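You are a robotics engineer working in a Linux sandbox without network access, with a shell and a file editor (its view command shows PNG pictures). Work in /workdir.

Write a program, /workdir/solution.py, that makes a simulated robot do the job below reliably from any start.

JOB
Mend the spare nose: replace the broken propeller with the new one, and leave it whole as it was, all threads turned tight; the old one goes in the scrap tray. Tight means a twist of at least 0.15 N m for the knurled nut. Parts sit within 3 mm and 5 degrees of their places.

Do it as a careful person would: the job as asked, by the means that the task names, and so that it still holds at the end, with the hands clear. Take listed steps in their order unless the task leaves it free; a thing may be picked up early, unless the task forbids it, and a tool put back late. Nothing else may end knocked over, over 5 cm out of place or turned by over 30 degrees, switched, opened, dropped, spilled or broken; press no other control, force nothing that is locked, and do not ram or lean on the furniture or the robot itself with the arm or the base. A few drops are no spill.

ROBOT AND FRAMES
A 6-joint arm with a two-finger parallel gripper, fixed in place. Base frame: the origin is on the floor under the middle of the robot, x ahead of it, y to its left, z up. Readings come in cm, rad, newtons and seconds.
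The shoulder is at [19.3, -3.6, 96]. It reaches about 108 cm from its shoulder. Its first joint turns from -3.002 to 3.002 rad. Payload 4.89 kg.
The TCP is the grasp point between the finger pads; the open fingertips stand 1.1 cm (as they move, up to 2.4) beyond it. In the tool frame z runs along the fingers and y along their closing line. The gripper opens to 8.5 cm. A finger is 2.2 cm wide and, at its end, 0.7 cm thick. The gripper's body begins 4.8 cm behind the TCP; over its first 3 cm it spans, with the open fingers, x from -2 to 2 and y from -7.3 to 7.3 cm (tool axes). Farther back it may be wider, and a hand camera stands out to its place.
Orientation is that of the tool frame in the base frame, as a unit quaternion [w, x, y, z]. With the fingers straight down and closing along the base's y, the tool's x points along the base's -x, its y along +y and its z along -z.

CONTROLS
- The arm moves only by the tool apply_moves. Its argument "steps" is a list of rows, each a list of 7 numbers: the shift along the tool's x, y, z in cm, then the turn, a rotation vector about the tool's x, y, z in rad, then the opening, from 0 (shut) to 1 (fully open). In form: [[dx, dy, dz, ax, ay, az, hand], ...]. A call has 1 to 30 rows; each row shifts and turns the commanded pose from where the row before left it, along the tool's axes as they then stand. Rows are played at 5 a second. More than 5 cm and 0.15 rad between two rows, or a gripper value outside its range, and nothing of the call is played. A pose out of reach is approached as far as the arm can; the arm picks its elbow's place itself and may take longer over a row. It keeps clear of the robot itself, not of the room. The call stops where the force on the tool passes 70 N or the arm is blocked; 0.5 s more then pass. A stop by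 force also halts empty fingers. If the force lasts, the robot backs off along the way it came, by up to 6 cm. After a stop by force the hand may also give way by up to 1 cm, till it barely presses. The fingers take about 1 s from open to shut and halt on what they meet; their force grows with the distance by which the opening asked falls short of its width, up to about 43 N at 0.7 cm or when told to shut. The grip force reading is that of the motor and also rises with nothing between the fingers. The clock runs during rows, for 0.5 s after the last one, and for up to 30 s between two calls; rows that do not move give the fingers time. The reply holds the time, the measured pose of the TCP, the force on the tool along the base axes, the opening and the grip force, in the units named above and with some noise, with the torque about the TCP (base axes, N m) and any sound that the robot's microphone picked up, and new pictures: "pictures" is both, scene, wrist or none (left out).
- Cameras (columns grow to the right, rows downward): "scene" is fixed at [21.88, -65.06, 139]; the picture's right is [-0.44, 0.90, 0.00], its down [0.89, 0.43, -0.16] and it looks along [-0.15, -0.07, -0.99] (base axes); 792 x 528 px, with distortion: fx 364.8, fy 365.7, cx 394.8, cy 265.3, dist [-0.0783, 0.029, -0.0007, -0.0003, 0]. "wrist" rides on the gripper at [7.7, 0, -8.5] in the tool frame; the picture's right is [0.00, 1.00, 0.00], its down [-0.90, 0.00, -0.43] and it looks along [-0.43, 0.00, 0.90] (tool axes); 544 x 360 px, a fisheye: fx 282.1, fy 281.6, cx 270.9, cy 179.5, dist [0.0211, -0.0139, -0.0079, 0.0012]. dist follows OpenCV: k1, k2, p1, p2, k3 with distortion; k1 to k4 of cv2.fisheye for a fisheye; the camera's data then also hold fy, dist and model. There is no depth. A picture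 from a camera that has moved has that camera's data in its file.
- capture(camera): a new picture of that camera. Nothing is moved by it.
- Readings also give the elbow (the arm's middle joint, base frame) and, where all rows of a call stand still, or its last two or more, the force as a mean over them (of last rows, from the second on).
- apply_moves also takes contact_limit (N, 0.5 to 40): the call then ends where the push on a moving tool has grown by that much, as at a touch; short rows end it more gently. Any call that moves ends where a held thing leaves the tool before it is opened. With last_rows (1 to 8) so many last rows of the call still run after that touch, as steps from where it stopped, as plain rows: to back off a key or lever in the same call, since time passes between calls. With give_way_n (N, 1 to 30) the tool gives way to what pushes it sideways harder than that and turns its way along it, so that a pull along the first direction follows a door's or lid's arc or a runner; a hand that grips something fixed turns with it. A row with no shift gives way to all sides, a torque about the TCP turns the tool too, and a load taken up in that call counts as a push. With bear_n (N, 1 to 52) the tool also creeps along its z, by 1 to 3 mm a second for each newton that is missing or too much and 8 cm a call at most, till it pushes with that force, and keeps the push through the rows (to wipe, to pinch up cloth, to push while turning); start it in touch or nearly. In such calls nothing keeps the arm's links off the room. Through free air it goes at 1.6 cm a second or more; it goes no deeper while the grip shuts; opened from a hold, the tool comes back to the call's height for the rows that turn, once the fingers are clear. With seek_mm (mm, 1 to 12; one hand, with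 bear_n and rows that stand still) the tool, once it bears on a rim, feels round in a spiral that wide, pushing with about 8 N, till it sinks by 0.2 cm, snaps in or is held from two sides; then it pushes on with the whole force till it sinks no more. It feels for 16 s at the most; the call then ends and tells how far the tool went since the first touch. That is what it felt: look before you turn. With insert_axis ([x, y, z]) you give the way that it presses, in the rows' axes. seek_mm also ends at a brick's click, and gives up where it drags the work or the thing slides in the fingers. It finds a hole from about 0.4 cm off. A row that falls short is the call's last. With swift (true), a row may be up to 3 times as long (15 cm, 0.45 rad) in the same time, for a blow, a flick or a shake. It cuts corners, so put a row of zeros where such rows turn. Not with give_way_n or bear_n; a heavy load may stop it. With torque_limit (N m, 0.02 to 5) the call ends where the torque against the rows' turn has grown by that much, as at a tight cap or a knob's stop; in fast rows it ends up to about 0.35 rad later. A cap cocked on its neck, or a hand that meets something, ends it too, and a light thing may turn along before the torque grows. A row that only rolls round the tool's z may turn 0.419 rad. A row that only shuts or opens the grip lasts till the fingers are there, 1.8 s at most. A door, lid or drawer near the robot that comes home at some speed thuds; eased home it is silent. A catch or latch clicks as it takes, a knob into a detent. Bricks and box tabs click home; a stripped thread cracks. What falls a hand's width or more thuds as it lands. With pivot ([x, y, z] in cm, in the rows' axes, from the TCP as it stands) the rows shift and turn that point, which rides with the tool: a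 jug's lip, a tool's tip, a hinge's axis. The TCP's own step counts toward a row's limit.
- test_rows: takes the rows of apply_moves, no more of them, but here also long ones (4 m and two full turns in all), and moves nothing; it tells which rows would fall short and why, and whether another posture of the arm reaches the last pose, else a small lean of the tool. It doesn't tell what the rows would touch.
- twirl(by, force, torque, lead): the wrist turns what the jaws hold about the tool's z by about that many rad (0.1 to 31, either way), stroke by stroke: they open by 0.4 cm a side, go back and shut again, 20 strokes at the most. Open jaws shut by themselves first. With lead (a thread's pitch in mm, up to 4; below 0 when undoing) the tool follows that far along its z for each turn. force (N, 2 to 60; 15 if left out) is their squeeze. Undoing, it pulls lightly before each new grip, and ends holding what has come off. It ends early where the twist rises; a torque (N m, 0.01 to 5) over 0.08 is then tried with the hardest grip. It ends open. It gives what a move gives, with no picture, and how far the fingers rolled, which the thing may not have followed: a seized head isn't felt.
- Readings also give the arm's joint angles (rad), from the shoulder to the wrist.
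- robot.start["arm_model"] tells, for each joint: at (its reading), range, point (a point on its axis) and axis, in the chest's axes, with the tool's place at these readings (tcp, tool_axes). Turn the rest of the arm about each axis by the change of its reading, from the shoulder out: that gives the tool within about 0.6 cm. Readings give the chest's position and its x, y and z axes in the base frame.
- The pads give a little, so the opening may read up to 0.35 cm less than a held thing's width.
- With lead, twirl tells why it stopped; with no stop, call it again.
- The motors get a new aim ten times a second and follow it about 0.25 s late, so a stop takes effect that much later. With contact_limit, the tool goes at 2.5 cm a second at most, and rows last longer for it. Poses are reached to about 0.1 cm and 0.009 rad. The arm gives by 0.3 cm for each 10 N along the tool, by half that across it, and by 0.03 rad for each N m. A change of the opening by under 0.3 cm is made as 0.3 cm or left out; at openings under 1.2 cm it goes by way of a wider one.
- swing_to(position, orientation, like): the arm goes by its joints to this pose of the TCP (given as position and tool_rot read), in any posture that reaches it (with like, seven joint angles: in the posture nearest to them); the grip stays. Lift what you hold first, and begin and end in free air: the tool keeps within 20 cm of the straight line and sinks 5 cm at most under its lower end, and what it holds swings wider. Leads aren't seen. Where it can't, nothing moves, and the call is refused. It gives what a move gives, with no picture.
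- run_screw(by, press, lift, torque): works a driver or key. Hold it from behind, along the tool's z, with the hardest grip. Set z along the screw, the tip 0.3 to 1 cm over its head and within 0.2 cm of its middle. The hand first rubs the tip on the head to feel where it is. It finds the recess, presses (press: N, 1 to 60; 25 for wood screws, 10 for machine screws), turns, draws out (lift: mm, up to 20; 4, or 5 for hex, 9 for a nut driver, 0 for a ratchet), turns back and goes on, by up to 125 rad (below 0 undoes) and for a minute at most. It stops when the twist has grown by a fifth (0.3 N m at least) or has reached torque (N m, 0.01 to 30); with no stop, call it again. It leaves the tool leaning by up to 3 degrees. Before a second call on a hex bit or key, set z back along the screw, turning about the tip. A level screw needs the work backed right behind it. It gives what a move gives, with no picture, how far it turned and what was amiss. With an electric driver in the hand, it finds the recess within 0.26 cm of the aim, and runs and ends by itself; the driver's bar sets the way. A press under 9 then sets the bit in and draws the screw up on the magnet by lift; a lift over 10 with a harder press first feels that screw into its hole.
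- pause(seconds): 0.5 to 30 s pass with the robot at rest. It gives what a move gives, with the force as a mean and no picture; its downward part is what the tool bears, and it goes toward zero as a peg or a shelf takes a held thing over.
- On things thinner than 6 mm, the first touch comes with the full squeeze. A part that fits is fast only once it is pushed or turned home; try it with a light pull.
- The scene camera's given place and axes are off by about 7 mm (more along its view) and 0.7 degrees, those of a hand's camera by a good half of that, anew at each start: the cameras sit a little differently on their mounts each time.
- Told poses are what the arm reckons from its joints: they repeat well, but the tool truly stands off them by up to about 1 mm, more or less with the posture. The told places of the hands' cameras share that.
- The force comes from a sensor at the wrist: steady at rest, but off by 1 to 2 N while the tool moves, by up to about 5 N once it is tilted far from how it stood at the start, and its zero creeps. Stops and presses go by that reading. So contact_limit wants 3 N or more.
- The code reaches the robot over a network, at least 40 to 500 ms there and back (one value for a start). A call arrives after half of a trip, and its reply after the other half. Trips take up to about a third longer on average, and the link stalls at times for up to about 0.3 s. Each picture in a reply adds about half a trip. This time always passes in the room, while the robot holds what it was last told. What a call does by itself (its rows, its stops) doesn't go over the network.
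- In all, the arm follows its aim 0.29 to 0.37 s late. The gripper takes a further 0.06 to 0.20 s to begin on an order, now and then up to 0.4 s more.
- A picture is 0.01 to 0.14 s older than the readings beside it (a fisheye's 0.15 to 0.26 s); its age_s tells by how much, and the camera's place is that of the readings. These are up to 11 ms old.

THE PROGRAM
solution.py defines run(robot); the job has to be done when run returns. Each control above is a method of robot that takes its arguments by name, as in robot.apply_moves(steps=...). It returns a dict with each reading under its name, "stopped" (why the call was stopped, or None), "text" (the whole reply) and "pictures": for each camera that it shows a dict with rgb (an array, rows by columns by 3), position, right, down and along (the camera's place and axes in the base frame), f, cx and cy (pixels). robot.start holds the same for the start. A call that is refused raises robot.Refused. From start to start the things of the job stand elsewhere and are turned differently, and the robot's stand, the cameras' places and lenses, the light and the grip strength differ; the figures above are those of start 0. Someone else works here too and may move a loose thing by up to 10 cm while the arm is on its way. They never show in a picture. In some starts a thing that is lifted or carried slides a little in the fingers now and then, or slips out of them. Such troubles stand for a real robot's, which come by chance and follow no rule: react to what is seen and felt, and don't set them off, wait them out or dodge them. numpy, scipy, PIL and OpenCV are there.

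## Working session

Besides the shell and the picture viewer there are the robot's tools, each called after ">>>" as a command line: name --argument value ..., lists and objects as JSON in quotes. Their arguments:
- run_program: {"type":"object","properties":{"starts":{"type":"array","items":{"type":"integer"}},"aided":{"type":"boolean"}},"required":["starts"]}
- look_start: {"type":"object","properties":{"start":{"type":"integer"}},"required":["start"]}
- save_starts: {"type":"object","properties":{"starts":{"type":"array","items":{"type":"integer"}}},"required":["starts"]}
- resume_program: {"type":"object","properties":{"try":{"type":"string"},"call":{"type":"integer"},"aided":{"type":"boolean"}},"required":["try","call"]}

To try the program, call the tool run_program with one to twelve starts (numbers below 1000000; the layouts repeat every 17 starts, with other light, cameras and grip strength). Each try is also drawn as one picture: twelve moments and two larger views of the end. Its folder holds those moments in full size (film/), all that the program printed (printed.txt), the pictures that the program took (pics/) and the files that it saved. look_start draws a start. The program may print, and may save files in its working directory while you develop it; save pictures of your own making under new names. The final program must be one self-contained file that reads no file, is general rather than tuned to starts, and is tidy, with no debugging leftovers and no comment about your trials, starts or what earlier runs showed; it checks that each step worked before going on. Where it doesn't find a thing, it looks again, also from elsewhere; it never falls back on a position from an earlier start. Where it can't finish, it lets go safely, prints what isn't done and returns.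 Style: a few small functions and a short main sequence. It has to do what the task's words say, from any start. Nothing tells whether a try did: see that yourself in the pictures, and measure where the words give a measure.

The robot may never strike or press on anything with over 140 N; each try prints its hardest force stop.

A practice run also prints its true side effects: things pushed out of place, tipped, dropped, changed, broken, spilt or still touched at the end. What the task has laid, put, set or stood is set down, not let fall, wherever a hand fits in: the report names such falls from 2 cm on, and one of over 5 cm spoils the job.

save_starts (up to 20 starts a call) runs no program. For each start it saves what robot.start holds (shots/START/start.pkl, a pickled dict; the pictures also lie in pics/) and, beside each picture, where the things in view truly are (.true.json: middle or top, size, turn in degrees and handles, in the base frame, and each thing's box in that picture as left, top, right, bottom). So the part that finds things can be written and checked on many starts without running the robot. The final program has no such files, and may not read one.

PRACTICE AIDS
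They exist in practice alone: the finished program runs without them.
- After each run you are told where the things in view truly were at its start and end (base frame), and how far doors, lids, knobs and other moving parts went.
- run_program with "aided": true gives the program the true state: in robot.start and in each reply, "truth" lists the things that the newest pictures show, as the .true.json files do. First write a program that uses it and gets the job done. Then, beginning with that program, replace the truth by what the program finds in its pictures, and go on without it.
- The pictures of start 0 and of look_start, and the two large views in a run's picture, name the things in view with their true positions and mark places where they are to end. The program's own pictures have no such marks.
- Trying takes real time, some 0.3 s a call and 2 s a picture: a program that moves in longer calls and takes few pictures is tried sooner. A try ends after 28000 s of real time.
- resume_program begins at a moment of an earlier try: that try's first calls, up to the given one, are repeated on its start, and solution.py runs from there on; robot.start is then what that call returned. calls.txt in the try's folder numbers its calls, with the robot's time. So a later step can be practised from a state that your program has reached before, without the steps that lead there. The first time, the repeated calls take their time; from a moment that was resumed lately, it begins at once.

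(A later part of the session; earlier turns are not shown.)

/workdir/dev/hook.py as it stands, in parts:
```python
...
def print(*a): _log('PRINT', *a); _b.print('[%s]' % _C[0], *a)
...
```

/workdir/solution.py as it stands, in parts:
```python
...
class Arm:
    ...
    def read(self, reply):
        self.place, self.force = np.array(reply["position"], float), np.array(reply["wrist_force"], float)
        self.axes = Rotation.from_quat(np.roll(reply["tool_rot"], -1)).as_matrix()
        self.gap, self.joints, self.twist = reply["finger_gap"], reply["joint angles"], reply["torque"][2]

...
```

>>> run_program --starts '[1010,1011,1012,1013,1014,1015,1016,1017,1018,1019]'

```text
start 1010: the program ran to its end; ended at 894 s after 225 calls; force stops 0; side effects: none; picture: runs/064_start1010/film.png
truly, at the start (base frame, cm): new propeller middle [54.9, -26.0, 76.5], turned 0.0 degrees; spinner cone middle [59.9, -41.0, 86.8], turned -90.0 degrees; broken propeller middle [59.9, -42.3, 83.9], turned -90.0 degrees; scrap tray top [49.5, -59.1, 74.4], turned -87.0 degrees; red tape gun middle [55.3, -12.6, 76.9], turned 2.0 degrees
truly, at the end (base frame, cm): new propeller middle [60.0, -41.0, 83.9], turned -91.0 degrees; spinner cone middle [59.9, -41.0, 86.8], turned -89.0 degrees; broken propeller middle [49.0, -59.5, 74.9], turned 5.0 degrees; scrap tray top [49.5, -59.1, 74.4], turned -87.0 degrees; red tape gun middle [55.3, -12.6, 76.9], turned 2.0 degrees; scrap tray middle [49.5, -59.1, 75.3], turned -87.0 degrees
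truly, parts that move: brown carton right wall turns from 90 (shut) to 0 (open) degrees: 2 at the start, 2 to 2 on the way, 2 at the end; brown carton right top flap turns from 90 (shut) to 0 (open) degrees: -0 at the start, -0 to -0 on the way, -0 at the end; brown carton right bottom flap turns from 90 (shut) to 0 (open) degrees: -0 at the start, -0 to -0 on the way, -0 at the end; brown carton back wall turns from 90 (shut) to 0 (open) degrees: 178 at the start, 178 to 178 on the way, 178 at the end; brown carton back top flap turns from 90 (shut) to 0 (open) degrees: 0 at the start, 0 to 0 on the way, 0 at the end; brown carton back bottom flap turns from 90 (shut) to 0 (open) degrees: 0 at the start, 0 to 0 on the way, 0 at the end
The nose is mended.

start 1011: the program ran to its end; ended at 899 s after 269 calls; force stops 0; side effects: none; picture: runs/064_start1011/film.png
truly, at the start (base frame, cm): new propeller middle [59.9, -31.0, 76.5], turned 0.0 degrees; spinner cone middle [64.9, -46.0, 86.8], turned -90.0 degrees; broken propeller middle [64.9, -47.3, 83.9], turned -90.0 degrees; scrap tray top [63.7, -67.7, 74.4], turned -89.0 degrees; red tape gun middle [60.3, -17.6, 76.9], turned 2.0 degrees; brown carton back wall middle [57.4, 4.3, 75.0], turned to 178.0 degrees (shut 90.0, open 0.0); brown carton back bottom flap middle [49.5, 4.3, 75.0], turned to 0.0 degrees (shut 90.0, open 0.0); brown carton back top flap middle [65.3, 4.3, 75.0], turned to 0.0 degrees (shut 90.0, open 0.0)
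truly, at the end (base frame, cm): new propeller middle [65.0, -46.0, 83.9], turned -90.0 degrees; spinner cone middle [64.9, -46.0, 86.8], turned -90.0 degrees; broken propeller middle [62.9, -68.3, 74.9], turned 1.0 degrees; scrap tray top [63.7, -67.7, 74.4], turned -89.0 degrees; red tape gun middle [60.3, -17.6, 76.9], turned 2.0 degrees
truly, parts that move: brown carton back wall turns from 90 (shut) to 0 (open) degrees: 178 at the start, 178 to 178 on the way, 178 at the end; brown carton back bottom flap turns from 90 (shut) to 0 (open) degrees: 0 at the start, 0 to 0 on the way, 0 at the end; brown carton back top flap turns from 90 (shut) to 0 (open) degrees: 0 at the start, 0 to 0 on the way, 0 at the end; brown carton right wall turns from 90 (shut) to 0 (open) degrees: 2 at the start, 2 to 2 on the way, 2 at the end; brown carton right top flap turns from 90 (shut) to 0 (open) degrees: -0 at the start, -0 to -0 on the way, -0 at the end; brown carton right bottom flap turns from 90 (shut) to 0 (open) degrees: -0 at the start, -0 to -0 on the way, -0 at the end
The nose is mended.

start 1012: the program ran to its end; ended at 839 s after 316 calls; force stops 0; side effects: none; picture: runs/064_start1012/film.png
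truly, at the start (base frame, cm): new propeller middle [27.5, -71.3, 76.5], turned -45.0 degrees; spinner cone middle [20.4, -85.5, 86.8], turned -135.0 degrees; broken propeller middle [19.5, -86.4, 83.9], turned -135.0 degrees; scrap tray top [1.2, -92.2, 74.4], turned -120.0 degrees; brown carton back bottom flap middle [45.1, -39.1, 75.0], turned to 0.0 degrees (shut 90.0, open 0.0); brown carton back wall middle [50.7, -44.6, 75.0], turned to 178.0 degrees (shut 90.0, open 0.0); brown carton front bottom flap middle [54.6, -29.5, 74.2], turned to 0.0 degrees (shut 90.0, open 0.0); brown carton left bottom flap middle [56.8, -27.8, 74.8], turned to 0.0 degrees (shut 90.0, open 0.0); brown carton back top flap middle [56.3, -50.2, 75.0], turned to 0.0 degrees (shut 90.0, open 0.0); brown carton left wall middle [62.2, -33.2, 74.8], turned to 2.0 degrees (shut 90.0, open 0.0); red tape gun middle [37.2, -62.1, 76.9], turned -43.0 degrees
truly, at the end (base frame, cm): new propeller middle [20.5, -85.5, 83.9], turned -135.0 degrees; spinner cone middle [20.4, -85.5, 86.8], turned -135.0 degrees; broken propeller middle [0.2, -92.0, 74.9], turned -30.0 degrees; scrap tray top [1.2, -92.2, 74.4], turned -120.0 degrees; red tape gun middle [37.2, -62.1, 76.9], turned -43.0 degrees; scrap tray middle [1.2, -92.2, 75.3], turned -120.0 degrees
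truly, parts that move: brown carton back bottom flap turns from 90 (shut) to 0 (open) degrees: 0 at the start, 0 to 0 on the way, 0 at the end; brown carton back wall turns from 90 (shut) to 0 (open) degrees: 178 at the start, 178 to 178 on the way, 178 at the end; brown carton front bottom flap turns from 90 (shut) to 0 (open) degrees: 0 at the start, 0 to 0 on the way, 0 at the end; brown carton left bottom flap turns from 90 (shut) to 0 (open) degrees: 0 at the start, 0 to 0 on the way, 0 at the end; brown carton back top flap turns from 90 (shut) to 0 (open) degrees: 0 at the start, 0 to 0 on the way, 0 at the end; brown carton left wall turns from 90 (shut) to 0 (open) degrees: 2 at the start, 2 to 2 on the way, 2 at the end; brown carton right wall turns from 90 (shut) to 0 (open) degrees: 2 at the start, 2 to 2 on the way, 2 at the end; brown carton right top flap turns from 90 (shut) to 0 (open) degrees: -0 at the start, -0 to -0 on the way, -0 at the end
The nose is mended.

start 1013: the program ran to its end; ended at 911 s after 268 calls; force stops 0; side effects: none; picture: runs/064_start1013/film.png
truly, at the start (base frame, cm): new propeller middle [34.6, -57.2, 76.5], turned -45.0 degrees; spinner cone middle [27.5, -71.4, 86.8], turned -135.0 degrees; broken propeller middle [26.5, -72.3, 83.9], turned -135.0 degrees; scrap tray top [9.9, -75.3, 74.4], turned -144.0 degrees
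truly, at the end (base frame, cm): new propeller middle [27.5, -71.3, 83.9], turned -136.0 degrees; spinner cone middle [27.5, -71.4, 86.8], turned -134.0 degrees; broken propeller middle [9.0, -74.8, 74.9], turned -53.0 degrees; scrap tray top [9.9, -75.3, 74.4], turned -144.0 degrees; red tape gun middle [44.3, -48.0, 76.9], turned -43.0 degrees; scrap tray middle [9.9, -75.3, 75.3], turned -144.0 degrees; propeller leaflet middle [49.0, -85.8, 87.3], turned -140.0 degrees
truly, parts that move: brown carton right wall turns from 90 (shut) to 0 (open) degrees: 2 at the start, 2 to 2 on the way, 2 at the end; brown carton right top flap turns from 90 (shut) to 0 (open) degrees: -0 at the start, -0 to -0 on the way, -0 at the end; brown carton right bottom flap turns from 90 (shut) to 0 (open) degrees: -0 at the start, -0 to -0 on the way, -0 at the end; brown carton back wall turns from 90 (shut) to 0 (open) degrees: 178 at the start, 178 to 178 on the way, 178 at the end; brown carton back top flap turns from 90 (shut) to 0 (open) degrees: 0 at the start, 0 to 0 on the way, 0 at the end; brown carton back bottom flap turns from 90 (shut) to 0 (open) degrees: 0 at the start, 0 to 0 on the way, 0 at the end
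The nose is mended.

start 1014: the program ran to its end; ended at 928 s after 300 calls; force stops 0; side effects: none; picture: runs/064_start1014/film.png
truly, at the start (base frame, cm): new propeller middle [31.0, -67.8, 76.5], turned -45.0 degrees; spinner cone middle [24.0, -82.0, 86.8], turned -135.0 degrees; broken propeller middle [23.0, -82.9, 83.9], turned -135.0 degrees; scrap tray top [4.9, -90.6, 74.4], turned -124.0 degrees
truly, at the end (base frame, cm): new propeller middle [23.9, -81.9, 83.9], turned -135.0 degrees; spinner cone middle [24.0, -82.0, 86.8], turned -135.0 degrees; broken propeller middle [4.1, -90.1, 74.9], turned -33.0 degrees; red tape gun middle [40.8, -58.6, 76.9], turned -43.0 degrees; scrap tray middle [4.9, -90.6, 75.3], turned -124.0 degrees
truly, parts that move: brown carton right wall turns from 90 (shut) to 0 (open) degrees: 2 at the start, 2 to 2 on the way, 2 at the end; brown carton right top flap turns from 90 (shut) to 0 (open) degrees: -0 at the start, -0 to -0 on the way, -0 at the end; brown carton right bottom flap turns from 90 (shut) to 0 (open) degrees: -0 at the start, -0 to -0 on the way, -0 at the end; brown carton back wall turns from 90 (shut) to 0 (open) degrees: 178 at the start, 178 to 178 on the way, 178 at the end; brown carton back top flap turns from 90 (shut) to 0 (open) degrees: 0 at the start, 0 to 0 on the way, 0 at the end; brown carton back bottom flap turns from 90 (shut) to 0 (open) degrees: 0 at the start, 0 to 0 on the way, 0 at the end
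The nose is mended.

start 1015: the program ran to its end; ended at 894 s after 265 calls; force stops 0; side effects: none; picture: runs/064_start1015/film.png
truly, at the start (base frame, cm): new propeller middle [59.9, -31.0, 76.5], turned 0.0 degrees; spinner cone middle [64.9, -46.0, 86.8], turned -90.0 degrees; broken propeller middle [64.9, -47.3, 83.9], turned -90.0 degrees; scrap tray top [58.2, -65.8, 74.4], turned -83.0 degrees; red tape gun middle [60.3, -17.6, 76.9], turned 2.0 degrees; brown carton right bottom flap middle [49.9, 1.5, 74.4], turned to -0.0 degrees (shut 90.0, open 0.0); brown carton back bottom flap middle [49.5, 4.3, 75.0], turned to 0.0 degrees (shut 90.0, open 0.0); brown carton right wall middle [57.4, 1.5, 74.4], turned to 2.0 degrees (shut 90.0, open 0.0); brown carton back wall middle [57.4, 4.3, 75.0], turned to 178.0 degrees (shut 90.0, open 0.0); brown carton right top flap middle [64.9, 1.5, 74.4], turned to -0.0 degrees (shut 90.0, open 0.0)
truly, at the end (base frame, cm): new propeller middle [65.0, -46.0, 83.9], turned -90.0 degrees; spinner cone middle [64.9, -46.0, 86.8], turned -90.0 degrees; broken propeller middle [57.5, -66.3, 74.9], turned 8.0 degrees; scrap tray top [58.2, -65.8, 74.4], turned -83.0 degrees; red tape gun middle [60.3, -17.6, 76.9], turned 2.0 degrees; propeller leaflet middle [88.3, -51.5, 87.3], turned -80.0 degrees; scrap tray middle [58.2, -65.8, 75.3], turned -83.0 degrees
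truly, parts that move: brown carton right bottom flap turns from 90 (shut) to 0 (open) degrees: -0 at the start, -0 to -0 on the way, -0 at the end; brown carton back bottom flap turns from 90 (shut) to 0 (open) degrees: 0 at the start, 0 to 0 on the way, 0 at the end; brown carton right wall turns from 90 (shut) to 0 (open) degrees: 2 at the start, 2 to 2 on the way, 2 at the end; brown carton back wall turns from 90 (shut) to 0 (open) degrees: 178 at the start, 178 to 178 on the way, 178 at the end; brown carton right top flap turns from 90 (shut) to 0 (open) degrees: -0 at the start, -0 to -0 on the way, -0 at the end; brown carton back top flap turns from 90 (shut) to 0 (open) degrees: 0 at the start, 0 to 0 on the way, 0 at the end
The nose is mended.

start 1016: the program ran to its end; ended at 829 s after 270 calls; force stops 0; side effects: none; picture: runs/064_start1016/film.png
truly, at the start (base frame, cm): new propeller middle [24.0, -60.7, 76.5], turned -45.0 degrees; spinner cone middle [16.9, -74.9, 86.8], turned -135.0 degrees; broken propeller middle [15.9, -75.8, 83.9], turned -135.0 degrees; scrap tray top [-2.5, -84.4, 74.4], turned -139.0 degrees; brown carton back top flap middle [52.7, -39.6, 75.0], turned to 0.0 degrees (shut 90.0, open 0.0); brown carton back wall middle [47.1, -34.1, 75.0], turned to 178.0 degrees (shut 90.0, open 0.0); brown carton back bottom flap middle [41.5, -28.5, 75.0], turned to 0.0 degrees (shut 90.0, open 0.0); brown carton front top flap middle [62.3, -30.1, 74.2], turned to 0.0 degrees (shut 90.0, open 0.0); brown carton left top flap middle [63.9, -27.9, 74.8], turned to 0.0 degrees (shut 90.0, open 0.0); brown carton left wall middle [58.6, -22.6, 74.8], turned to 2.0 degrees (shut 90.0, open 0.0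); brown carton front bottom flap middle [51.1, -18.9, 74.2], turned to 0.0 degrees (shut 90.0, open 0.0); brown carton left bottom flap middle [53.3, -17.2, 74.8], turned to 0.0 degrees (shut 90.0, open 0.0); red tape gun middle [33.7, -51.5, 76.9], turned -43.0 degrees
truly, at the end (base frame, cm): new propeller middle [16.9, -74.9, 83.9], turned -135.0 degrees; spinner cone middle [16.9, -74.9, 86.8], turned -134.0 degrees; broken propeller middle [-3.4, -84.1, 74.9], turned -49.0 degrees; red tape gun middle [33.7, -51.5, 76.9], turned -43.0 degrees; scrap tray middle [-2.5, -84.4, 75.3], turned -139.0 degrees
truly, parts that move: brown carton back top flap turns from 90 (shut) to 0 (open) degrees: 0 at the start, 0 to 0 on the way, 0 at the end; brown carton back wall turns from 90 (shut) to 0 (open) degrees: 178 at the start, 178 to 178 on the way, 178 at the end; brown carton back bottom flap turns from 90 (shut) to 0 (open) degrees: 0 at the start, 0 to 0 on the way, 0 at the end; brown carton front top flap turns from 90 (shut) to 0 (open) degrees: 0 at the start, 0 to 0 on the way, 0 at the end; brown carton left top flap turns from 90 (shut) to 0 (open) degrees: 0 at the start, 0 to 0 on the way, 0 at the end; brown carton left wall turns from 90 (shut) to 0 (open) degrees: 2 at the start, 2 to 2 on the way, 2 at the end; brown carton front bottom flap turns from 90 (shut) to 0 (open) degrees: 0 at the start, 0 to 0 on the way, 0 at the end; brown carton left bottom flap turns from 90 (shut) to 0 (open) degrees: 0 at the start, 0 to 0 on the way, 0 at the end
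The nose is mended.

start 1017: the program ran to its end; ended at 915 s after 285 calls; force stops 0; side effects: none; picture: runs/064_start1017/film.png
truly, at the start (base frame, cm): new propeller middle [27.5, -64.3, 76.5], turned -45.0 degrees; spinner cone middle [20.4, -78.4, 86.8], turned -135.0 degrees; broken propeller middle [19.5, -79.4, 83.9], turned -135.0 degrees; scrap tray top [13.5, -91.9, 74.4], turned -131.0 degrees; brown carton back bottom flap middle [45.1, -32.0, 75.0], turned to 0.0 degrees (shut 90.0, open 0.0); brown carton back wall middle [50.7, -37.6, 75.0], turned to 178.0 degrees (shut 90.0, open 0.0); brown carton front bottom flap middle [54.6, -22.4, 74.2], turned to 0.0 degrees (shut 90.0, open 0.0); brown carton left bottom flap middle [56.8, -20.8, 74.8], turned to 0.0 degrees (shut 90.0, open 0.0); brown carton back top flap middle [56.3, -43.2, 75.0], turned to 0.0 degrees (shut 90.0, open 0.0); brown carton left wall middle [62.2, -26.1, 74.8], turned to 2.0 degrees (shut 90.0, open 0.0); red tape gun middle [37.2, -55.0, 76.9], turned -43.0 degrees; brown carton front top flap middle [65.8, -33.6, 74.2], turned to 0.0 degrees (shut 90.0, open 0.0); brown carton left top flap middle [67.5, -31.4, 74.8], turned to 0.0 degrees (shut 90.0, open 0.0)
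truly, at the end (base frame, cm): new propeller middle [20.4, -78.4, 83.9], turned -135.0 degrees; spinner cone middle [20.4, -78.4, 86.8], turned -145.0 degrees; broken propeller middle [12.8, -91.5, 74.9], turned -41.0 degrees; scrap tray top [13.5, -91.9, 74.4], turned -131.0 degrees; red tape gun middle [37.2, -55.0, 76.9], turned -43.0 degrees; scrap tray middle [13.5, -91.9, 75.3], turned -131.0 degrees
truly, parts that move: brown carton back bottom flap turns from 90 (shut) to 0 (open) degrees: 0 at the start, 0 to 0 on the way, 0 at the end; brown carton back wall turns from 90 (shut) to 0 (open) degrees: 178 at the start, 178 to 178 on the way, 178 at the end; brown carton front bottom flap turns from 90 (shut) to 0 (open) degrees: 0 at the start, 0 to 0 on the way, 0 at the end; brown carton left bottom flap turns from 90 (shut) to 0 (open) degrees: 0 at the start, 0 to 0 on the way, 0 at the end; brown carton back top flap turns from 90 (shut) to 0 (open) degrees: 0 at the start, 0 to 0 on the way, 0 at the end; brown carton left wall turns from 90 (shut) to 0 (open) degrees: 2 at the start, 2 to 2 on the way, 2 at the end; brown carton front top flap turns from 90 (shut) to 0 (open) degrees: 0 at the start, 0 to 0 on the way, 0 at the end; brown carton left top flap turns from 90 (shut) to 0 (open) degrees: 0 at the start, 0 to 0 on the way, 0 at the end
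The nose is mended.

start 1018: the program ran to its end; ended at 837 s after 329 calls; force stops 0; side effects: none; picture: runs/064_start1018/film.png
truly, at the start (base frame, cm): new propeller middle [27.5, -71.3, 76.5], turned -45.0 degrees; spinner cone middle [20.4, -85.5, 86.8], turned -135.0 degrees; broken propeller middle [19.5, -86.4, 83.9], turned -135.0 degrees; scrap tray top [6.9, -97.5, 74.4], turned -130.0 degrees; red tape gun middle [37.2, -62.1, 76.9], turned -43.0 degrees; brown carton back bottom flap middle [45.1, -39.1, 75.0], turned to 0.0 degrees (shut 90.0, open 0.0)
truly, at the end (base frame, cm): new propeller middle [20.4, -85.5, 83.9], turned -135.0 degrees; spinner cone middle [20.4, -85.5, 86.8], turned -135.0 degrees; broken propeller middle [6.3, -97.3, 74.9], turned -39.0 degrees; scrap tray top [6.9, -97.5, 74.4], turned -130.0 degrees; red tape gun middle [37.2, -62.1, 76.9], turned -43.0 degrees; scrap tray middle [6.9, -97.5, 75.3], turned -130.0 degrees
truly, parts that move: brown carton back bottom flap turns from 90 (shut) to 0 (open) degrees: 0 at the start, 0 to 0 on the way, 0 at the end; brown carton right wall turns from 90 (shut) to 0 (open) degrees: 2 at the start, 2 to 2 on the way, 2 at the end; brown carton right top flap turns from 90 (shut) to 0 (open) degrees: -0 at the start, -0 to -0 on the way, -0 at the end; brown carton right bottom flap turns from 90 (shut) to 0 (open) degrees: -0 at the start, -0 to -0 on the way, -0 at the end; brown carton back wall turns from 90 (shut) to 0 (open) degrees: 178 at the start, 178 to 178 on the way, 178 at the end; brown carton back top flap turns from 90 (shut) to 0 (open) degrees: 0 at the start, 0 to 0 on the way, 0 at the end
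The nose is mended.

start 1019: the program ran to its end; ended at 868 s after 243 calls; force stops 0; side effects: none; picture: runs/064_start1019/film.png
truly, at the start (base frame, cm): new propeller middle [54.9, -26.0, 76.5], turned 0.0 degrees; spinner cone middle [59.9, -41.0, 86.8], turned -90.0 degrees; broken propeller middle [59.9, -42.3, 83.9], turned -90.0 degrees; scrap tray top [51.4, -59.2, 74.4], turned -97.0 degrees; red tape gun middle [55.3, -12.6, 76.9], turned 2.0 degrees
truly, at the end (base frame, cm): new propeller middle [59.9, -41.0, 83.9], turned -90.0 degrees; spinner cone middle [59.9, -41.0, 86.8], turned -90.0 degrees; broken propeller middle [50.6, -59.7, 74.9], turned -6.0 degrees; scrap tray top [51.4, -59.2, 74.4], turned -97.0 degrees; red tape gun middle [55.3, -12.6, 76.9], turned 2.0 degrees; propeller leaflet middle [81.1, -44.9, 87.3], turned -83.0 degrees; scrap tray middle [51.4, -59.2, 75.3], turned -97.0 degrees
truly, parts that move: brown carton right wall turns from 90 (shut) to 0 (open) degrees: 2 at the start, 2 to 2 on the way, 2 at the end; brown carton right top flap turns from 90 (shut) to 0 (open) degrees: -0 at the start, -0 to -0 on the way, -0 at the end; brown carton right bottom flap turns from 90 (shut) to 0 (open) degrees: -0 at the start, -0 to -0 on the way, -0 at the end; brown carton back wall turns from 90 (shut) to 0 (open) degrees: 178 at the start, 178 to 178 on the way, 178 at the end; brown carton back top flap turns from 90 (shut) to 0 (open) degrees: 0 at the start, 0 to 0 on the way, 0 at the end; brown carton back bottom flap turns from 90 (shut) to 0 (open) degrees: 0 at the start, 0 to 0 on the way, 0 at the end
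knurled nut: it slipped out of the fingers
The nose is mended.
```

```bash
cd /workdir && ls -la solution.py && wc -l solution.py && python3 -c "import ast;t=ast.parse(open('solution.py').read());print([n.name for n in t.body if isinstance(n,ast.FunctionDef)][-5:])" && grep -nE "open\(|truth|pickle|imwrite|np\.load" solution.py; tail -40 solution.py
```

```text
-rw-r--r-- 1 agent agent 47852 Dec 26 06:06 solution.py
1023 solution.py
['fit_nut', 'fit_cone', 'check_height', 'withdraw', 'run']
    check_height(job, part)


def check_height(job, part):
    if abs(sight_at_seat(job, part).foot[2] - job.heights[part]) > 0.3:
        raise Trouble("it does not sit as low as before")


def withdraw(job):
    """Set down what is still held and take the hand away."""
    with suppress(Trouble, job.arm.robot.Refused):
        if job.arm.held:
            park(job, job.arm.held)
    with suppress(Trouble, job.arm.robot.Refused):
        if job.tip is not None:
            release(job)
            job.arm.look(job.tip + facing(job.arm.outward(job.tip)) @ [-14, 0, 20], job.arm.outward(job.tip))


def run(robot):
    job = Job(robot)
    steps = [("find the nose and its parts", survey),
             ("take the cone off", move, CONE, park),
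             ("measure the shaft", measure_shaft),
             ("undo the nut", move, NUT, park),
             ("take the washer off", move, WASHER, park),
             ("lay the broken propeller in the scrap tray", move, OLD, scrap),
             ("fit the new propeller", move, NEW, fit_propeller),
             ("fit the washer", move, WASHER, fit_washer),
             ("tighten the nut", move, NUT, fit_nut),
             ("snap the cone on", move, CONE, fit_cone)]
    try:
        while steps:
            _, step, *arguments = steps[0]
            step(job, *arguments)
            steps.pop(0)
        print("The nose is mended.")
    except (Trouble, robot.Refused) as trouble:
        print(f"Stopped: {trouble}. Not done: " + "; ".join(step[0] for step in steps))
    withdraw(job)
```

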